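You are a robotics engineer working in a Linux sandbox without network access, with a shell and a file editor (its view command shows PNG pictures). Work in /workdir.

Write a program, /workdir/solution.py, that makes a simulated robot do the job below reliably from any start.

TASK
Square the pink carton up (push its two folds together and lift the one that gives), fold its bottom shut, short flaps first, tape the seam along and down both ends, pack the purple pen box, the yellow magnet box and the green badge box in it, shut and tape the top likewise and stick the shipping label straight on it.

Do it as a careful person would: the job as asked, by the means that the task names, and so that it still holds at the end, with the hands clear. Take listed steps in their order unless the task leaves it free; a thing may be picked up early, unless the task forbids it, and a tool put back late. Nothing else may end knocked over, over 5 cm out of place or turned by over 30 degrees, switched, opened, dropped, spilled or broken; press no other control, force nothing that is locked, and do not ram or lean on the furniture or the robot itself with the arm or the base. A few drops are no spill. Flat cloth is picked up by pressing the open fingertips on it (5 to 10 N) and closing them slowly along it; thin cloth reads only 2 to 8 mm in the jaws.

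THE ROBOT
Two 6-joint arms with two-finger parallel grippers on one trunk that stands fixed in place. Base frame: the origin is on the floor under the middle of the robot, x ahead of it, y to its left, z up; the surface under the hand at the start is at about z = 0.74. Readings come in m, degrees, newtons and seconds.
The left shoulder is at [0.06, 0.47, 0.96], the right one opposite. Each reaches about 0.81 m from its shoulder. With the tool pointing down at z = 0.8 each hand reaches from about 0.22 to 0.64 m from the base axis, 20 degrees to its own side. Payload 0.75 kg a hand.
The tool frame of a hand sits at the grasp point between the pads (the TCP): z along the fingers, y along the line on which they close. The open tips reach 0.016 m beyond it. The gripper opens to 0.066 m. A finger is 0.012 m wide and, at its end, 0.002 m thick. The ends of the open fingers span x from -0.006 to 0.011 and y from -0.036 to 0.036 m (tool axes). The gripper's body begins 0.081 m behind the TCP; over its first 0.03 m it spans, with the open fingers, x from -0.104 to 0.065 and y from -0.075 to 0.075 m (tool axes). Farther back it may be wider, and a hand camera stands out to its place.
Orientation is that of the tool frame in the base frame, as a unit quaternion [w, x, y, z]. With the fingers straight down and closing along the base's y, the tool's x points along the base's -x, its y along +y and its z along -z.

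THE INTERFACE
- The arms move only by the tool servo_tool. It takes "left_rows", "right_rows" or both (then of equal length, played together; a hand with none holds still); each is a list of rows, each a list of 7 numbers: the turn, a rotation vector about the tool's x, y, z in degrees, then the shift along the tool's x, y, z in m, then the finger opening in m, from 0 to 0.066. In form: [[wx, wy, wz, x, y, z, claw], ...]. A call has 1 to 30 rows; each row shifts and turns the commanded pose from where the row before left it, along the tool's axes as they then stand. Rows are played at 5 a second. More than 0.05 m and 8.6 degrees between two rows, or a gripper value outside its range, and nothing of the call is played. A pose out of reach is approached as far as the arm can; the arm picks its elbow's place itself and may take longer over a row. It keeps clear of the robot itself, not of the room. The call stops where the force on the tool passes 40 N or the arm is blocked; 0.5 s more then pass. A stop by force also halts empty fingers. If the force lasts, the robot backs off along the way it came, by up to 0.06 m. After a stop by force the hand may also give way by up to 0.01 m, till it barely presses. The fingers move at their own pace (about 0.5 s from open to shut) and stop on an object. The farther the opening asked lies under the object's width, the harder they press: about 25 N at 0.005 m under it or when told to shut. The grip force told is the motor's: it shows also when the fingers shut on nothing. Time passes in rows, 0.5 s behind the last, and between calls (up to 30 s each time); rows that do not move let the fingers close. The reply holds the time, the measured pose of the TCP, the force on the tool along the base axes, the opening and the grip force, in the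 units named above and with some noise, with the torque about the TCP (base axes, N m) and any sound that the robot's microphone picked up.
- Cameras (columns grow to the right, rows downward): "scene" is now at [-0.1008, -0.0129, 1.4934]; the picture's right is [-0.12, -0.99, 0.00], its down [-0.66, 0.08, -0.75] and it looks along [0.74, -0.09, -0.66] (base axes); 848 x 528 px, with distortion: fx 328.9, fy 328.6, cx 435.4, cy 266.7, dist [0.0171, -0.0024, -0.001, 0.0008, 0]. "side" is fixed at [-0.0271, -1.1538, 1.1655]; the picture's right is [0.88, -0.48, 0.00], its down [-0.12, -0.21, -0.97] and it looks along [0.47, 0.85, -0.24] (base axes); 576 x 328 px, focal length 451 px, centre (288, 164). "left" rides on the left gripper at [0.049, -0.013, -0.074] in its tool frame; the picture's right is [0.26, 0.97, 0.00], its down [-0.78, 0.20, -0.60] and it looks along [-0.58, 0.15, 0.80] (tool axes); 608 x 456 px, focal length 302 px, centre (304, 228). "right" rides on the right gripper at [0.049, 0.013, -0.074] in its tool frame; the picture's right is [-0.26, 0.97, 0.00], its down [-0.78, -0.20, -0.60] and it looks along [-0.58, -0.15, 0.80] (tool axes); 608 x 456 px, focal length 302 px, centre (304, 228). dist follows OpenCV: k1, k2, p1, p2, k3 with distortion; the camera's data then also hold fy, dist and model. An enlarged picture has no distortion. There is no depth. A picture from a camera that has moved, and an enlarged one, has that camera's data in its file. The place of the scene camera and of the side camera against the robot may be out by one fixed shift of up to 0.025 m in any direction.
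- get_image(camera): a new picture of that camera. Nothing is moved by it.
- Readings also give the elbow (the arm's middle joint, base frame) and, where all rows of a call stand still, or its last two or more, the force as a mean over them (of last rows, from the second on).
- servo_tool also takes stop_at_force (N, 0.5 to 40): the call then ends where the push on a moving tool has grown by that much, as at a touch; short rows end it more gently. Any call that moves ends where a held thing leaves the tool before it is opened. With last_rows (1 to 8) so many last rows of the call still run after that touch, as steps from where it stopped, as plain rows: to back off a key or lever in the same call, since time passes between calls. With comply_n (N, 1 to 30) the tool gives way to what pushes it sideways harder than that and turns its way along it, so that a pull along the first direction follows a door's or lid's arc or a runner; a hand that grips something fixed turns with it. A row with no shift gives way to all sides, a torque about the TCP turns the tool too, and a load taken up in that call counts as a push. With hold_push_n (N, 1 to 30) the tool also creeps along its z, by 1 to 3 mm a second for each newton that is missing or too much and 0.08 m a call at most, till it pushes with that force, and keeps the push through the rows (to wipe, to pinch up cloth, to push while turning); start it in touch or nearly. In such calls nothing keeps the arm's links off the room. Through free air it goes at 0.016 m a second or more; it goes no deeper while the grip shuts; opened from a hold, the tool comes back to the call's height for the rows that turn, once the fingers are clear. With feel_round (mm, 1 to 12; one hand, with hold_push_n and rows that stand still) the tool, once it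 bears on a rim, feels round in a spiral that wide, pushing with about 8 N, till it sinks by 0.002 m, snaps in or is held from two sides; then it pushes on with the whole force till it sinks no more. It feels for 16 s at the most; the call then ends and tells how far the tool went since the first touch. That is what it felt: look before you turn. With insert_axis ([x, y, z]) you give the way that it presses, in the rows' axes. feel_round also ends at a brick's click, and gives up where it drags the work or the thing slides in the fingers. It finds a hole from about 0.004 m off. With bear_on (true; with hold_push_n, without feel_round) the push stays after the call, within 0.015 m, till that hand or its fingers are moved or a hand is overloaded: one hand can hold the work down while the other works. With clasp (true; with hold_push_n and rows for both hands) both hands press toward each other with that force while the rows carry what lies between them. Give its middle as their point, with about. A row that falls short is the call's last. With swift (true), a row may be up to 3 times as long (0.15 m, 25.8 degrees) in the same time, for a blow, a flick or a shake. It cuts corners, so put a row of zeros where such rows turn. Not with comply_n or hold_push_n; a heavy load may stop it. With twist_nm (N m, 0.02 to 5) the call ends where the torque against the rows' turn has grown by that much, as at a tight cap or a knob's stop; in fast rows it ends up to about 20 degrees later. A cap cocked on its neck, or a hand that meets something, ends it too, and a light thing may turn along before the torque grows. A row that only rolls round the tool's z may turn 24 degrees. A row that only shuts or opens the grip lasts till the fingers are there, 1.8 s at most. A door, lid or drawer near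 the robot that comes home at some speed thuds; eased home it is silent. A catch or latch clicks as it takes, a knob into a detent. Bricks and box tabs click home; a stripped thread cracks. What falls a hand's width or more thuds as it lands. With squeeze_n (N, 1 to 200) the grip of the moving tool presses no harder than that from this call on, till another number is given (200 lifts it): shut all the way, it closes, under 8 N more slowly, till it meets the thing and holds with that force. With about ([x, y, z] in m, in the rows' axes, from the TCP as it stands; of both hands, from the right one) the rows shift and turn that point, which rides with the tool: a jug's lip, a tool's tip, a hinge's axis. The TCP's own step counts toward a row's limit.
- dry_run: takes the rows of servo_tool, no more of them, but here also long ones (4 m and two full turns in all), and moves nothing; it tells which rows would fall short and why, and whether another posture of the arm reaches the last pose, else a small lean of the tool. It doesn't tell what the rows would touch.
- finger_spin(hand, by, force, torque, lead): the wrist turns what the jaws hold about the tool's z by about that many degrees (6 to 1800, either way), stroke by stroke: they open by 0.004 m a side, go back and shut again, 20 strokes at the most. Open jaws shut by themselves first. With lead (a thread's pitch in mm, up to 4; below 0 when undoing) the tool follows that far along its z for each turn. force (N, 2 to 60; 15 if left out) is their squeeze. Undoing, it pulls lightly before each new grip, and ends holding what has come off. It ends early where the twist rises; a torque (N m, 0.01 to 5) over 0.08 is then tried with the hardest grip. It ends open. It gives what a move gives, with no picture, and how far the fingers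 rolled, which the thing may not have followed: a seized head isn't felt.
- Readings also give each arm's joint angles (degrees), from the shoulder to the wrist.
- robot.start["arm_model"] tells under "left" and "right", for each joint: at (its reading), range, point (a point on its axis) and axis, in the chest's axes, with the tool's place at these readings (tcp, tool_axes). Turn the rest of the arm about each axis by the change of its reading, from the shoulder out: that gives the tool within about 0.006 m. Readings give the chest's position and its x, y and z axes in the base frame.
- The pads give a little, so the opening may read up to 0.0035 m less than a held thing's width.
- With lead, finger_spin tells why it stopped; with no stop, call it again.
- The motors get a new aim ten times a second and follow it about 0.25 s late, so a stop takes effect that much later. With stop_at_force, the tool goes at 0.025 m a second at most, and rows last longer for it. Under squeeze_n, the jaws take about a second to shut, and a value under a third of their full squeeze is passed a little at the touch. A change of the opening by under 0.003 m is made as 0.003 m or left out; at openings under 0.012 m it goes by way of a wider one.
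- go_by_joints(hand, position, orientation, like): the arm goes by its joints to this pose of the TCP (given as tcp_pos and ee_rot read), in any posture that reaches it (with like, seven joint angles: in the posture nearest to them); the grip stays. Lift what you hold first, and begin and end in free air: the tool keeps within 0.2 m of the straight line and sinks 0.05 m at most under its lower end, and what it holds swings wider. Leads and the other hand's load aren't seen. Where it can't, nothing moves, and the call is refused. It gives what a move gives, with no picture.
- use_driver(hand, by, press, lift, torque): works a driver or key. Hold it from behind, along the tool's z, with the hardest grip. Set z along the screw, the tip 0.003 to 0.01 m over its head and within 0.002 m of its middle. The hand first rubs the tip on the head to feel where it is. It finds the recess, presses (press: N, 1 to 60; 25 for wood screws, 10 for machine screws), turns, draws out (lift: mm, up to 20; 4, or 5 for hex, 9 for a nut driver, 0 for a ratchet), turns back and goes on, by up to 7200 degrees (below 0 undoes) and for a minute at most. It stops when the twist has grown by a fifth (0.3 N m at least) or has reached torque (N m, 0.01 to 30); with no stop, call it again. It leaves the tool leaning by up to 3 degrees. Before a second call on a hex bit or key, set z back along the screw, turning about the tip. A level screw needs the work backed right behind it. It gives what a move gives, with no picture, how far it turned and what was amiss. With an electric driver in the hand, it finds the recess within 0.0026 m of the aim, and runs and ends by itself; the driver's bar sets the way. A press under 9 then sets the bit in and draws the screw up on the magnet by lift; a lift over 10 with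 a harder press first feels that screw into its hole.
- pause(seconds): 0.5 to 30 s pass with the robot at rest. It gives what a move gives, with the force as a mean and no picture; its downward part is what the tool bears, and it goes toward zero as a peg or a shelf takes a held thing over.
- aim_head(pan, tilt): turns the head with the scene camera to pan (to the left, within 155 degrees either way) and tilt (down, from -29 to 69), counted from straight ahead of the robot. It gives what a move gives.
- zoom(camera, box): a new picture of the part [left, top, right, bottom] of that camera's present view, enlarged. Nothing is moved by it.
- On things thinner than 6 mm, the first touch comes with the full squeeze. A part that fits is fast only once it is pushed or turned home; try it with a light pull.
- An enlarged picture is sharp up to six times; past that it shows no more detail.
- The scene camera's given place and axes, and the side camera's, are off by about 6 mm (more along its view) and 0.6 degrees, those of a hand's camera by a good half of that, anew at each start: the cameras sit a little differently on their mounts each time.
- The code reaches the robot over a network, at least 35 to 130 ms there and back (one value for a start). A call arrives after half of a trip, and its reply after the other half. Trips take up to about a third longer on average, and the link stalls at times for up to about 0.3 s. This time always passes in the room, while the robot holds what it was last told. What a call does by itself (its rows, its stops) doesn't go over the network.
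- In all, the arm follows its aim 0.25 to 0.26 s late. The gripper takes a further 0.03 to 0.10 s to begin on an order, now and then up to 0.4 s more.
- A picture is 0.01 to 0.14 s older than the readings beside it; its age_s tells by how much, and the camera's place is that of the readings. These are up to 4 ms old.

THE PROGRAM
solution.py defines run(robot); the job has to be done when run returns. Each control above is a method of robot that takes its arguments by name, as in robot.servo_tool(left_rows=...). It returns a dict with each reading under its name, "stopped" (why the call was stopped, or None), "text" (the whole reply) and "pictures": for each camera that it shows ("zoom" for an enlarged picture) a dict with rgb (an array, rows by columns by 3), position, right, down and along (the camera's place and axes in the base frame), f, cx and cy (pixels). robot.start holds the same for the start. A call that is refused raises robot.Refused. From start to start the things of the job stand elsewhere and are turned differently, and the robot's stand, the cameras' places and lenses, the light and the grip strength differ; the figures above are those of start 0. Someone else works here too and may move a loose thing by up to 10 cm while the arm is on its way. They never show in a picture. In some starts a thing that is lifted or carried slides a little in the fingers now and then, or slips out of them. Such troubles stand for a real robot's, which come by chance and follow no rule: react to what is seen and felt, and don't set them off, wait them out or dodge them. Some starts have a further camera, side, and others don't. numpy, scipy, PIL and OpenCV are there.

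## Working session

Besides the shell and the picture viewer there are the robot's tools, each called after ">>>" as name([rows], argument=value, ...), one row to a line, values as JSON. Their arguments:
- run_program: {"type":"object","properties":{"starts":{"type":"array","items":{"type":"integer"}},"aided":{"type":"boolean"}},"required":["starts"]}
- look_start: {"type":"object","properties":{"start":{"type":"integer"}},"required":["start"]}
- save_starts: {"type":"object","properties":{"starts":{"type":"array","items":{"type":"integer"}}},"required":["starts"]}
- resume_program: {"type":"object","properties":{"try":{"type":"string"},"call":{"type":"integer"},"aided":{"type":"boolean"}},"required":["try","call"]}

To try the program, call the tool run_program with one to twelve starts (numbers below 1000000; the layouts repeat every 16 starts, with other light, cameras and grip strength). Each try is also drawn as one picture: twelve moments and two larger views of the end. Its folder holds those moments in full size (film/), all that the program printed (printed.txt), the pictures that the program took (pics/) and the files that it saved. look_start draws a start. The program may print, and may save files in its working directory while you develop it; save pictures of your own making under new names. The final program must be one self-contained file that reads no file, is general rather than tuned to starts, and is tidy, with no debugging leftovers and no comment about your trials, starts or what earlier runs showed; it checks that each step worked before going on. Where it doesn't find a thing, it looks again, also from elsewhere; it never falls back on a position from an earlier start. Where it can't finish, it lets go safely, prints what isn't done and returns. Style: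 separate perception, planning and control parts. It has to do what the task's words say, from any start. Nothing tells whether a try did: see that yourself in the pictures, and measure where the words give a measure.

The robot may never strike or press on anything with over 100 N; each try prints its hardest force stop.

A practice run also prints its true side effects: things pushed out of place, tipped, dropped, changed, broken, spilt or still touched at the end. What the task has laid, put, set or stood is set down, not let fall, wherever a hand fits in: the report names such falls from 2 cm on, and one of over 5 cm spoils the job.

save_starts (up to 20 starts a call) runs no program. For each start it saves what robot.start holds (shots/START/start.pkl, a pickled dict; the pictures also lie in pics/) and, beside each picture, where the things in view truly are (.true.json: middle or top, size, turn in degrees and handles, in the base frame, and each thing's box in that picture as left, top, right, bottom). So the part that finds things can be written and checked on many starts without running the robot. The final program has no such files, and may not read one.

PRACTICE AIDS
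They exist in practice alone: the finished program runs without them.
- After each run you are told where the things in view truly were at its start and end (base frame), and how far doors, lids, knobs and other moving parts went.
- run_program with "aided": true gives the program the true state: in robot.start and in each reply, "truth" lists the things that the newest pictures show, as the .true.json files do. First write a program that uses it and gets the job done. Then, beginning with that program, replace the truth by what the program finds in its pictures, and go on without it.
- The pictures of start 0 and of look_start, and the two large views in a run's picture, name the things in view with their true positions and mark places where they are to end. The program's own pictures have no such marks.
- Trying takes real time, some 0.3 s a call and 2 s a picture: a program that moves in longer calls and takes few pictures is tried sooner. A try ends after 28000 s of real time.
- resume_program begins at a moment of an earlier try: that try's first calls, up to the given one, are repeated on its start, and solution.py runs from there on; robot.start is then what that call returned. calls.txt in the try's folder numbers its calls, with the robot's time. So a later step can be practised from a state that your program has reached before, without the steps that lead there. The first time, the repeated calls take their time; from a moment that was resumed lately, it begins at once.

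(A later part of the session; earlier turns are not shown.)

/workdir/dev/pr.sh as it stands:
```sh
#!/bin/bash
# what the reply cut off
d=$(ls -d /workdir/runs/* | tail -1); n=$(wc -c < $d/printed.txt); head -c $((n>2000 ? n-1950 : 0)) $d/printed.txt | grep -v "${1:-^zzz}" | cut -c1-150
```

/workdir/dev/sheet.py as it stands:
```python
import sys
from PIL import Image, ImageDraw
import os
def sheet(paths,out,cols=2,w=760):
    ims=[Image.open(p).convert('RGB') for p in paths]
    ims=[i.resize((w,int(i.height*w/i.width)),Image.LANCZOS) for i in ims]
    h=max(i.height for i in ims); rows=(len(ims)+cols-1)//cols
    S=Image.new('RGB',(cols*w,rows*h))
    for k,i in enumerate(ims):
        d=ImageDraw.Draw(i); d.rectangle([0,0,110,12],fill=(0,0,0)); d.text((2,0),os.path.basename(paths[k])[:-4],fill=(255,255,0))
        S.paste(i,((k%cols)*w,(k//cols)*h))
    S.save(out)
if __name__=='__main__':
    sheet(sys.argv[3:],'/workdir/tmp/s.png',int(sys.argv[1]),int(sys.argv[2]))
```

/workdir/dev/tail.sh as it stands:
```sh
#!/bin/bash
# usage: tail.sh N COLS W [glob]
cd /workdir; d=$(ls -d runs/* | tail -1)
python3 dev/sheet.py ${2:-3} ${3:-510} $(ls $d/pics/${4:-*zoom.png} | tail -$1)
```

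>>> resume_program(try="082_start15", call=337, aided=true)

```text
start 15: the program ran to its end; ended at 674 s after 19 calls; force stops 0; side effects: order carton back top is still touched; order carton front top is still touched; picture: runs/083_start15/film.png
truly, at the start (base frame, m): pink carton middle [0.47, -0.105, 0.742], turned -90.0 degrees; purple pen box middle [0.453, 0.189, 0.755], turned 16.0 degrees; pink carton inside top [0.425, -0.105, 0.828], turned -90.0 degrees; yellow magnet box middle [0.379, 0.06, 0.756], turned 91.0 degrees; green badge box middle [0.477, 0.059, 0.758], turned 7.0 degrees; shipping label middle [0.6, 0.12, 0.815], turned -90.0 degrees; pink carton back bottom flap middle [0.376, -0.275, 0.752], turned to 0.0 degrees (shut 90.0, open 0.0); pink carton front bottom flap middle [0.376, -0.105, 0.742], turned to 0.0 degrees (shut 90.0, open 0.0); pink carton left bottom flap middle [0.38, -0.07, 0.749], turned to 0.0 degrees (shut 90.0, open 0.0); pink carton back wall middle [0.47, -0.275, 0.752], turned to 178.0 degrees (shut 90.0, open 0.0); pink carton right bottom flap middle [0.38, -0.31, 0.745], turned to -0.0 degrees (shut 90.0, open 0.0); pink carton left wall middle [0.47, -0.07, 0.749], turned to 2.0 degrees (shut 90.0, open 0.0); pink carton right wall middle [0.47, -0.31, 0.745], turned to 2.0 degrees (shut 90.0, open 0.0); pink carton back top flap middle [0.564, -0.275, 0.752], turned to 0.0 degrees (shut 90.0, open 0.0); pink carton front top flap middle [0.564, -0.105, 0.742], turned to 0.0 degrees (shut 90.0, open 0.0); pink carton left top flap middle [0.56, -0.07, 0.749], turned to 0.0 degrees (shut 90.0, open 0.0)
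truly, at the end (base frame, m): pink carton middle [0.37, -0.182, 0.792], turned 158.0 degrees; pink carton inside top [0.402, -0.101, 0.748], turned 158.0 degrees; green badge box middle [0.385, 0.447, 0.758], turned -26.0 degrees; shipping label middle [0.6, 0.12, 0.815], turned -90.0 degrees; pink carton right top flap middle [0.329, -0.073, 0.839], turned to 90.0 degrees (shut 90.0, open 0.0); pink carton right wall middle [0.289, -0.057, 0.792], turned to 90.6 degrees (shut 90.0, open 0.0); pink carton front top flap middle [0.385, -0.142, 0.847], turned to 84.9 degrees (shut 90.0, open 0.0); pink carton back top flap middle [0.419, -0.061, 0.843], turned to 90.3 degrees (shut 90.0, open 0.0); pink carton right bottom flap middle [0.329, -0.073, 0.745], turned to 89.7 degrees (shut 90.0, open 0.0); pink carton back wall middle [0.435, -0.021, 0.792], turned to 89.4 degrees (shut 90.0, open 0.0); pink carton left top flap middle [0.476, -0.13, 0.836], turned to 94.6 degrees (shut 90.0, open 0.0); pink carton left bottom flap middle [0.476, -0.13, 0.745], turned to 89.7 degrees (shut 90.0, open 0.0); pink carton left wall middle [0.516, -0.146, 0.792], turned to 90.6 degrees (shut 90.0, open 0.0); label feeder middle [0.626, 0.12, 0.777], turned -90.0 degrees; teal tape gun middle [0.502, -0.509, 0.769], turned 10.0 degrees
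truly, parts that move: pink carton back bottom flap turns from 90 (shut) to 0 (open) degrees: 0 at the start, 0 to 90.2 on the way, 90 at the end; pink carton front bottom flap turns from 90 (shut) to 0 (open) degrees: 0 at the start, 0 to 90.2 on the way, 90 at the end; pink carton left bottom flap turns from 90 (shut) to 0 (open) degrees: 0 at the start, 0 to 89.9 on the way, 89.7 at the end; pink carton back wall turns from 90 (shut) to 0 (open) degrees: 178 at the start, 89.4 to 178 on the way, 89.4 at the end; pink carton right bottom flap turns from 90 (shut) to 0 (open) degrees: -0 at the start, -0 to 89.9 on the way, 89.7 at the end; pink carton left wall turns from 90 (shut) to 0 (open) degrees: 2 at the start, 2 to 90.6 on the way, 90.6 at the end; pink carton right wall turns from 90 (shut) to 0 (open) degrees: 2 at the start, 2 to 90.6 on the way, 90.6 at the end; pink carton back top flap turns from 90 (shut) to 0 (open) degrees: 0 at the start, -18.2 to 90.3 on the way, 90.3 at the end
carton C [ 402 -101  792] hd 158 e [ 0.  0. -1.] th 90 ft:-14 lt:95
   room right 15
   room left 16
wedge    L [305 -24 860] err [ 2  4 10] dq [-0.2 -1.4  0.5  0.6  0.7 -0.2] F [-5  9 24] gap 15 q [ 74  31  97 -62  33  93]
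wedge    R [ 318 -245  928] err [-2 -1 -3] dq [ 0.   0.3  0.3 -0.1  0.   0.5] F [ 1 -1  0] gap 40 q [ 16  -2 153 -66 -54  29]
wedge C [ 404 -103  792] hd 158 e [ 0. -0. -1.] th 91 bb:90 bt:-13 fb:90 ft:-14 lb:90 lt:95 rb:90 rt:89
first    L [307 -25 860] err [4 3 9] dq [-0.4 -1.3  0.5  0.1  0.1 -0.2] F [ 1  1 21] gap 14 q [ 74  31  97 -63  33  93]
first    R [ 370 -128  863] err [ 1 -1  1] dq [-0.1 -0.1 -0.  -0.5 -0.1 -0.3] F [ 0 -1 12] gap 40 q [  43   16  114 -153  -26  133]
carton C [ 404 -103  792] hd 158 e [ 0. -0. -1.] th 91 bb:90 bt:-13 fb:90 ft:91 lb:90 lt:95 rb:90 rt:98
long     L [411 -61 857] err [-1  1 -2] dq [ 0.   0.2 -0.  -0.7  0.2 -0.3] F [ 1 -2 11] gap 40 q [ 45  48  69  61  46 -92]
long     R [ 370 -126  863] err [0 0 1] dq [ 0.   0.1 -0.5 -0.9 -0.8  0.2] F [ 0 -2 16] gap 40 q [  43   17  113 -153  -26  133]
carton C [ 403 -102  792] hd 159 e [ 0. -0. -1.] th 91 bb:90 bt:90 fb:90 ft:90 lb:90 lt:95 rb:90 rt:90
straddle L [324 -70 866] err [ 2 -2  4] dq [-0.2  0.  -0.6  0.  -0.1 -0.4] F [ 0  1 15] gap 66 q [ 73  38  85 -63  34  89]
straddle C [ 403 -102  792] hd 159 e [ 0. -0. -1.] th 91 bb:90 bt:90 fb:90 ft:85 lb:90 lt:95 rb:90 rt:90
MARK shut_long call 356 t 673.9
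```

```bash
cd /workdir; dev/pr.sh; dev/tail.sh 4 4 400
```

```text
(no output)
```

View /workdir/tmp/s.png

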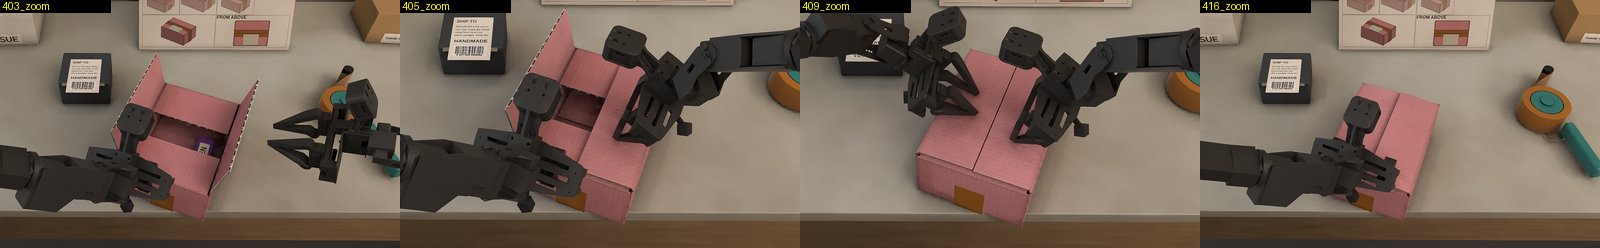

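```bash
cd /workdir; wc -l dev/*.py; cat solution.py
```

```text
  108 dev/bot.py
   30 dev/cam.py
   25 dev/cart.py
  273 dev/core.py
   96 dev/geo.py
   22 dev/gunx.py
  370 dev/job.py
   46 dev/kin.py
   38 dev/lab.py
  317 dev/plan.py
   70 dev/run.py
   14 dev/sheet.py
   15 dev/tp.py
 1424 total
import sys; sys.path.insert(0,'/workdir/dev')
from run import *
def run(robot): go(robot,['shut_long',],'/workdir/runs/082_start15/to_work.pkl')
```

```bash
cd /workdir; cat dev/core.py
```

```text
from collections import namedtuple

import cv2
import numpy as np
from scipy.spatial.transform import Rotation

X, Y, Z = np.eye(3)
HANDS = {'left': 1, 'right': -1}
OPEN, SHUT, TIP = 0.066, 0.0, 0.016


class Trouble(Exception):
    """A step did not work, and the job cannot go on."""


# ---------------------------------------------------------------- geometry

def unit(v):
    v = np.asarray(v, float)
    return v / np.linalg.norm(v)


def rot(axis, degrees):
    x, y, z = unit(axis)
    k = np.array([[0, -z, y], [z, 0, -x], [-y, x, 0]])
    a = np.radians(degrees)
    return np.eye(3) + np.sin(a) * k + (1 - np.cos(a)) * k @ k


def sind(a):
    return np.sin(np.radians(a))


def cosd(a):
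    return np.cos(np.radians(a))


def wrap(a, period=360):
    return (a + period / 2) % period - period / 2


def heading(v):
    return np.degrees(np.arctan2(v[1], v[0]))


def along(degrees):
    return np.array([cosd(degrees), sind(degrees), 0])


def rotvec(R):
    return Rotation.from_matrix(R).as_rotvec(degrees=True)


def turned(v):
    return Rotation.from_rotvec(v, degrees=True).as_matrix()


def angle_between(A, B):
    return np.linalg.norm(rotvec(A.T @ B))


def slerp(A, B, t):
    return A @ turned(rotvec(A.T @ B) * t)


def frame(z, x=None, y=None):
    """Tool axes with the fingers along z, and x or y as near to the given direction as may be."""
    z = unit(z)
    x = np.cross(y, z) if x is None else np.asarray(x, float)
    x = unit(x - z * (x @ z))
    return np.column_stack([x, np.cross(z, x), z])


def leaning(direction, lean):
    """Tool axes with the fingers lean degrees from straight down toward direction, the hand's camera below."""
    return frame(direction * sind(lean) - Z * cosd(lean), x=-direction * cosd(lean) - Z * sind(lean))


# -------------------------------------------------------------- kinematics

UPPER_ARM, FOREARM, WRIST, ELBOW_BEND = 0.3059, 0.300, 0.1997, 11.27
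JOINT_RANGE = np.array([[-175, 175], [-104, 70], [25, 178], [-175, 175], [-105, 126], [-175, 175]], float)
JOINT_STIFFNESS = np.array([45, 250, 230, 35, 70, 35])     # N m per radian
JOINT_LAG = np.array([0.25, 0.5, 0.45, 0.25, 0.25, 0.25])  # degrees by which friction holds a joint back
LINK_WEIGHTS = (7.5, 4.0, 1.8)                             # N at the elbow, the wrist and the TCP


def shoulder(hand):
    return np.array([0.06, 0.47 * HANDS[hand], 0.96])


def chain(hand, q):
    """The joints' axes, a point on each, and the pose of the TCP."""
    s, base = HANDS[hand], shoulder(hand)
    waist = rot(Z, -s * q[0])
    elbow = base + waist @ rot(Y, q[1] + ELBOW_BEND) @ Z * UPPER_ARM
    arm = waist @ rot(Y, q[1] + q[2])
    wrist = elbow + arm @ Z * FOREARM
    rolled = arm @ rot(Z, -s * q[3])
    R = rolled @ rot(Y, q[4]) @ rot(Z, -s * q[5])
    axes = np.array([-s * Z, waist @ Y, waist @ Y, -s * arm @ Z, rolled @ Y, -s * R @ Z])
    return axes, np.array([base, base, elbow, wrist, wrist, wrist]), wrist + R @ Z * WRIST, R


def forward(hand, q):
    return chain(hand, q)[2:]


def inverse(hand, p, R, near):
    """The joint angles for a pose, with the wrist turned most like in near; None if it is out of reach."""
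    s = HANDS[hand]
    w = p - R @ Z * WRIST - shoulder(hand)
    d = np.linalg.norm(w)
    if not 0.05 < d < UPPER_ARM + FOREARM:
        return None
    upper = np.degrees(np.arccos((UPPER_ARM ** 2 + d * d - FOREARM ** 2) / (2 * UPPER_ARM * d)))
    lower = np.degrees(np.arccos((FOREARM ** 2 + d * d - UPPER_ARM ** 2) / (2 * FOREARM * d)))
    slope = np.degrees(np.arccos(w[2] / d))
    arm = [-s * heading(w), slope - upper - ELBOW_BEND, upper + lower + ELBOW_BEND]
    M = (rot(Z, heading(w)) @ rot(Y, slope + lower)).T @ R
    bend, first, last = np.degrees(np.arccos(np.clip(M[2, 2], -1, 1))), heading(M[:, 2]), heading([-M[2, 0], M[2, 1]])
    options = [np.array(arm + [wrap(-s * (first + flip)), sign * bend, wrap(-s * (last + flip))])
               for flip, sign in ((0, 1), (180, -1))]
    return min(options, key=lambda q: np.abs(q - near)[3:].sum())


def joint_room(q):
    """Degrees left to the nearest end of a joint's range."""
    return -90.0 if q is None else np.minimum(q - JOINT_RANGE[:, 0], JOINT_RANGE[:, 1] - q).min()


def give(hand, q, loads):
    """Degrees by which the joints yield to the arm's weight and to loads: (point in the tool's axes, force)."""
    axes, points, p, R = chain(hand, q)
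    forces = [(at, -weight * Z, joints) for at, weight, joints in zip((points[2], points[3], p), LINK_WEIGHTS, (2, 3, 6))]
    forces += [(p + R @ at, force, 6) for at, force in loads]
    torque = sum((axes * np.cross(at - points, force)).sum(1) * (np.arange(6) < joints) for at, force, joints in forces)
    return np.degrees(torque / JOINT_STIFFNESS)


# ------------------------------------------------------------- arm control

Way = namedtuple('Way', 'p R grip push', defaults=(None, None, None, None))
Way.__doc__ = """Where the TCP is to be, the opening, and the force to be put on what it touches; None keeps a value."""


class Arm:
    """What one arm has been told, and how its soft joints are allowed for."""

    def __init__(self, hand, reading):
        self.hand = hand
        self.read(reading)
        self.grip = OPEN
        self.contact = Z * TIP
        self.load = []
        self.restart()

    def read(self, reading):
        w, x, y, z = reading[self.hand + '_ee_rot']
        self.p = np.array(reading[self.hand + '_tcp_pos'])
        self.R = Rotation.from_quat([x, y, z, w]).as_matrix()
        self.q = np.array(reading[self.hand + '_joint angles'])[[0, 1, 3, 4, 5, 6]]
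        self.gap = reading[self.hand + '_finger_gap']
        self.force = np.array(reading.get(self.hand + '_mean force', reading[self.hand + '_force']))

    def restart(self):
        """Take the pose that is read for the commanded one, as the robot does at the start and after a stop."""
        self.aim = (self.p, self.R)
        self.way = Way(self.p, self.R, self.grip, np.zeros(3))
        self.joints, self.drag, self.trim = self.q, np.zeros(6), np.zeros(6)

    @property
    def tip(self):
        return self.p + self.R @ self.contact

    def aim_at(self, way):
        """The pose to command so that the arm comes to rest at way."""
        q = inverse(self.hand, way.p, way.R, self.joints)
        if joint_room(q) < 0:
            raise Trouble(f'the {self.hand} arm does not reach {np.round(way.p, 3)}')
        self.drag = np.clip(self.drag + (q - self.joints) / 0.4, -1, 1)
        self.joints, self.way = q, way
        wanted = q - give(self.hand, q, self.load + [(self.contact, -way.push)]) + self.drag * JOINT_LAG + self.trim
        return forward(self.hand, np.clip(wanted, JOINT_RANGE[:, 0] - [0, 0, 8, 0, 0, 0], JOINT_RANGE[:, 1]))


def filled(way, before):
    return Way(*(old if new is None else new for new, old in zip(Way(*way), before)))


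def between(a, b, t):
    return Way(a.p + (b.p - a.p) * t, slerp(a.R, b.R, t), b.grip, a.push + (np.asarray(b.push) - a.push) * t)


class Arms:
    """Moves both arms through poses in the base frame."""

    ROW_TIME, ROWS_A_CALL, ROW_SHIFT, ROW_TURN = 0.2, 30, 0.048, 8.3

    def __init__(self, robot):
        self.robot = robot
        self.arm = {hand: Arm(hand, robot.start) for hand in HANDS}
        self.sounds = ''

    def __getitem__(self, hand):
        return self.arm[hand]

    def call(self, name, **arguments):
        reply = getattr(self.robot, name)(**arguments)
        if 'left_tcp_pos' in reply:
            for arm in self.arm.values():
                arm.read(reply)
        self.sounds += ''.join(line for line in reply['text'].split('\n') if line.startswith('heard'))
        if reply.get('stopped'):
            for arm in self.arm.values():
                arm.restart()
        return reply

    def jump(self, hand, p, R, like):
        """Go by the joints, through free air, to the posture most like the given one."""
        arm = self[hand]
        arm.joints, arm.trim = inverse(hand, p, R, np.array(like, float)), np.zeros(6)
        if arm.joints is None:
            raise Trouble(f'the {hand} arm does not reach {np.round(p, 3)}')
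        arm.drag = np.sign(arm.joints - arm.q)
        arm.aim = arm.aim_at(Way(p, R, arm.grip, np.zeros(3)))
        x, y, z, w = Rotation.from_matrix(arm.aim[1]).as_quat().tolist()
        reply = self.call('go_by_joints', hand=hand, position=arm.aim[0].tolist(), orientation=[w, x, y, z],
                          like=np.insert(arm.joints, 2, 0).tolist())
        return not reply['stopped']

    def move(self, speed=0.15, turn=38, rest=1, options=None, **ways):
        """Take each named hand through its list of ways, both in step. False if the robot stopped on the way."""
        ways = {hand: w if isinstance(w, list) else [w] for hand, w in ways.items()}
        aims = {hand: [] for hand in ways}
        for k in range(max(map(len, ways.values()))):
            legs = {hand: (self[hand].way, filled(w[min(k, len(w) - 1)], self[hand].way)) for hand, w in ways.items()}
            seconds = max(max(np.linalg.norm(b.p - a.p) / speed, angle_between(a.R, b.R) / turn,
                              np.linalg.norm(b.push - a.push) / 10) for a, b in legs.values())
            steps = max(1, int(np.ceil(seconds / self.ROW_TIME - 1e-6)))
            for i in range(1, steps + 1):
                for hand, (a, b) in legs.items():
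                    aims[hand].append((*self[hand].aim_at(between(a, b, i / steps)), b.grip))
        return self.play({hand: a + a[-1:] * rest for hand, a in aims.items()}, options or {})

    def play(self, aims, options):
        rows = {hand: [] for hand in aims}
        for targets in zip(*aims.values()):
            pairs = [(self[hand], target) for hand, target in zip(aims, targets)]
            parts = int(np.ceil(max(max(np.linalg.norm(p - arm.aim[0]) / self.ROW_SHIFT,
                                        angle_between(arm.aim[1], R) / self.ROW_TURN, 1) for arm, (p, R, _) in pairs)))
            for arm, (p, R, grip) in pairs:
                (p0, R0), step = arm.aim, rotvec(arm.aim[1].T @ R) / parts
                rows[arm.hand] += [[*step.tolist(), *((R0 @ turned(step * i)).T @ (p - p0) / parts).tolist(), float(grip)]
                                   for i in range(parts)]
                arm.aim, arm.grip = (p, R), grip
        for first in range(0, len(next(iter(rows.values()))), self.ROWS_A_CALL):
            batch = {hand + '_rows': r[first:first + self.ROWS_A_CALL] for hand, r in rows.items()}
            if self.call('servo_tool', **batch, **options)['stopped']:
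                return False
        return True

    def settle(self, *hands):
        """In free air: take up what is left between the wanted and the read pose."""
        for hand in hands:
            self[hand].trim += np.clip(self[hand].joints - self[hand].q, -3, 3) * 0.8
        return self.move(**{hand: Way() for hand in hands})

    def shift(self, hand, by, **how):
        return self.move(**{hand: Way(self[hand].way.p + by)}, **how)

    def fingers(self, hand, opening, squeeze=200):
        return self.move(**{hand: Way(grip=opening)}, rest=0, options={'squeeze_n': squeeze})
```

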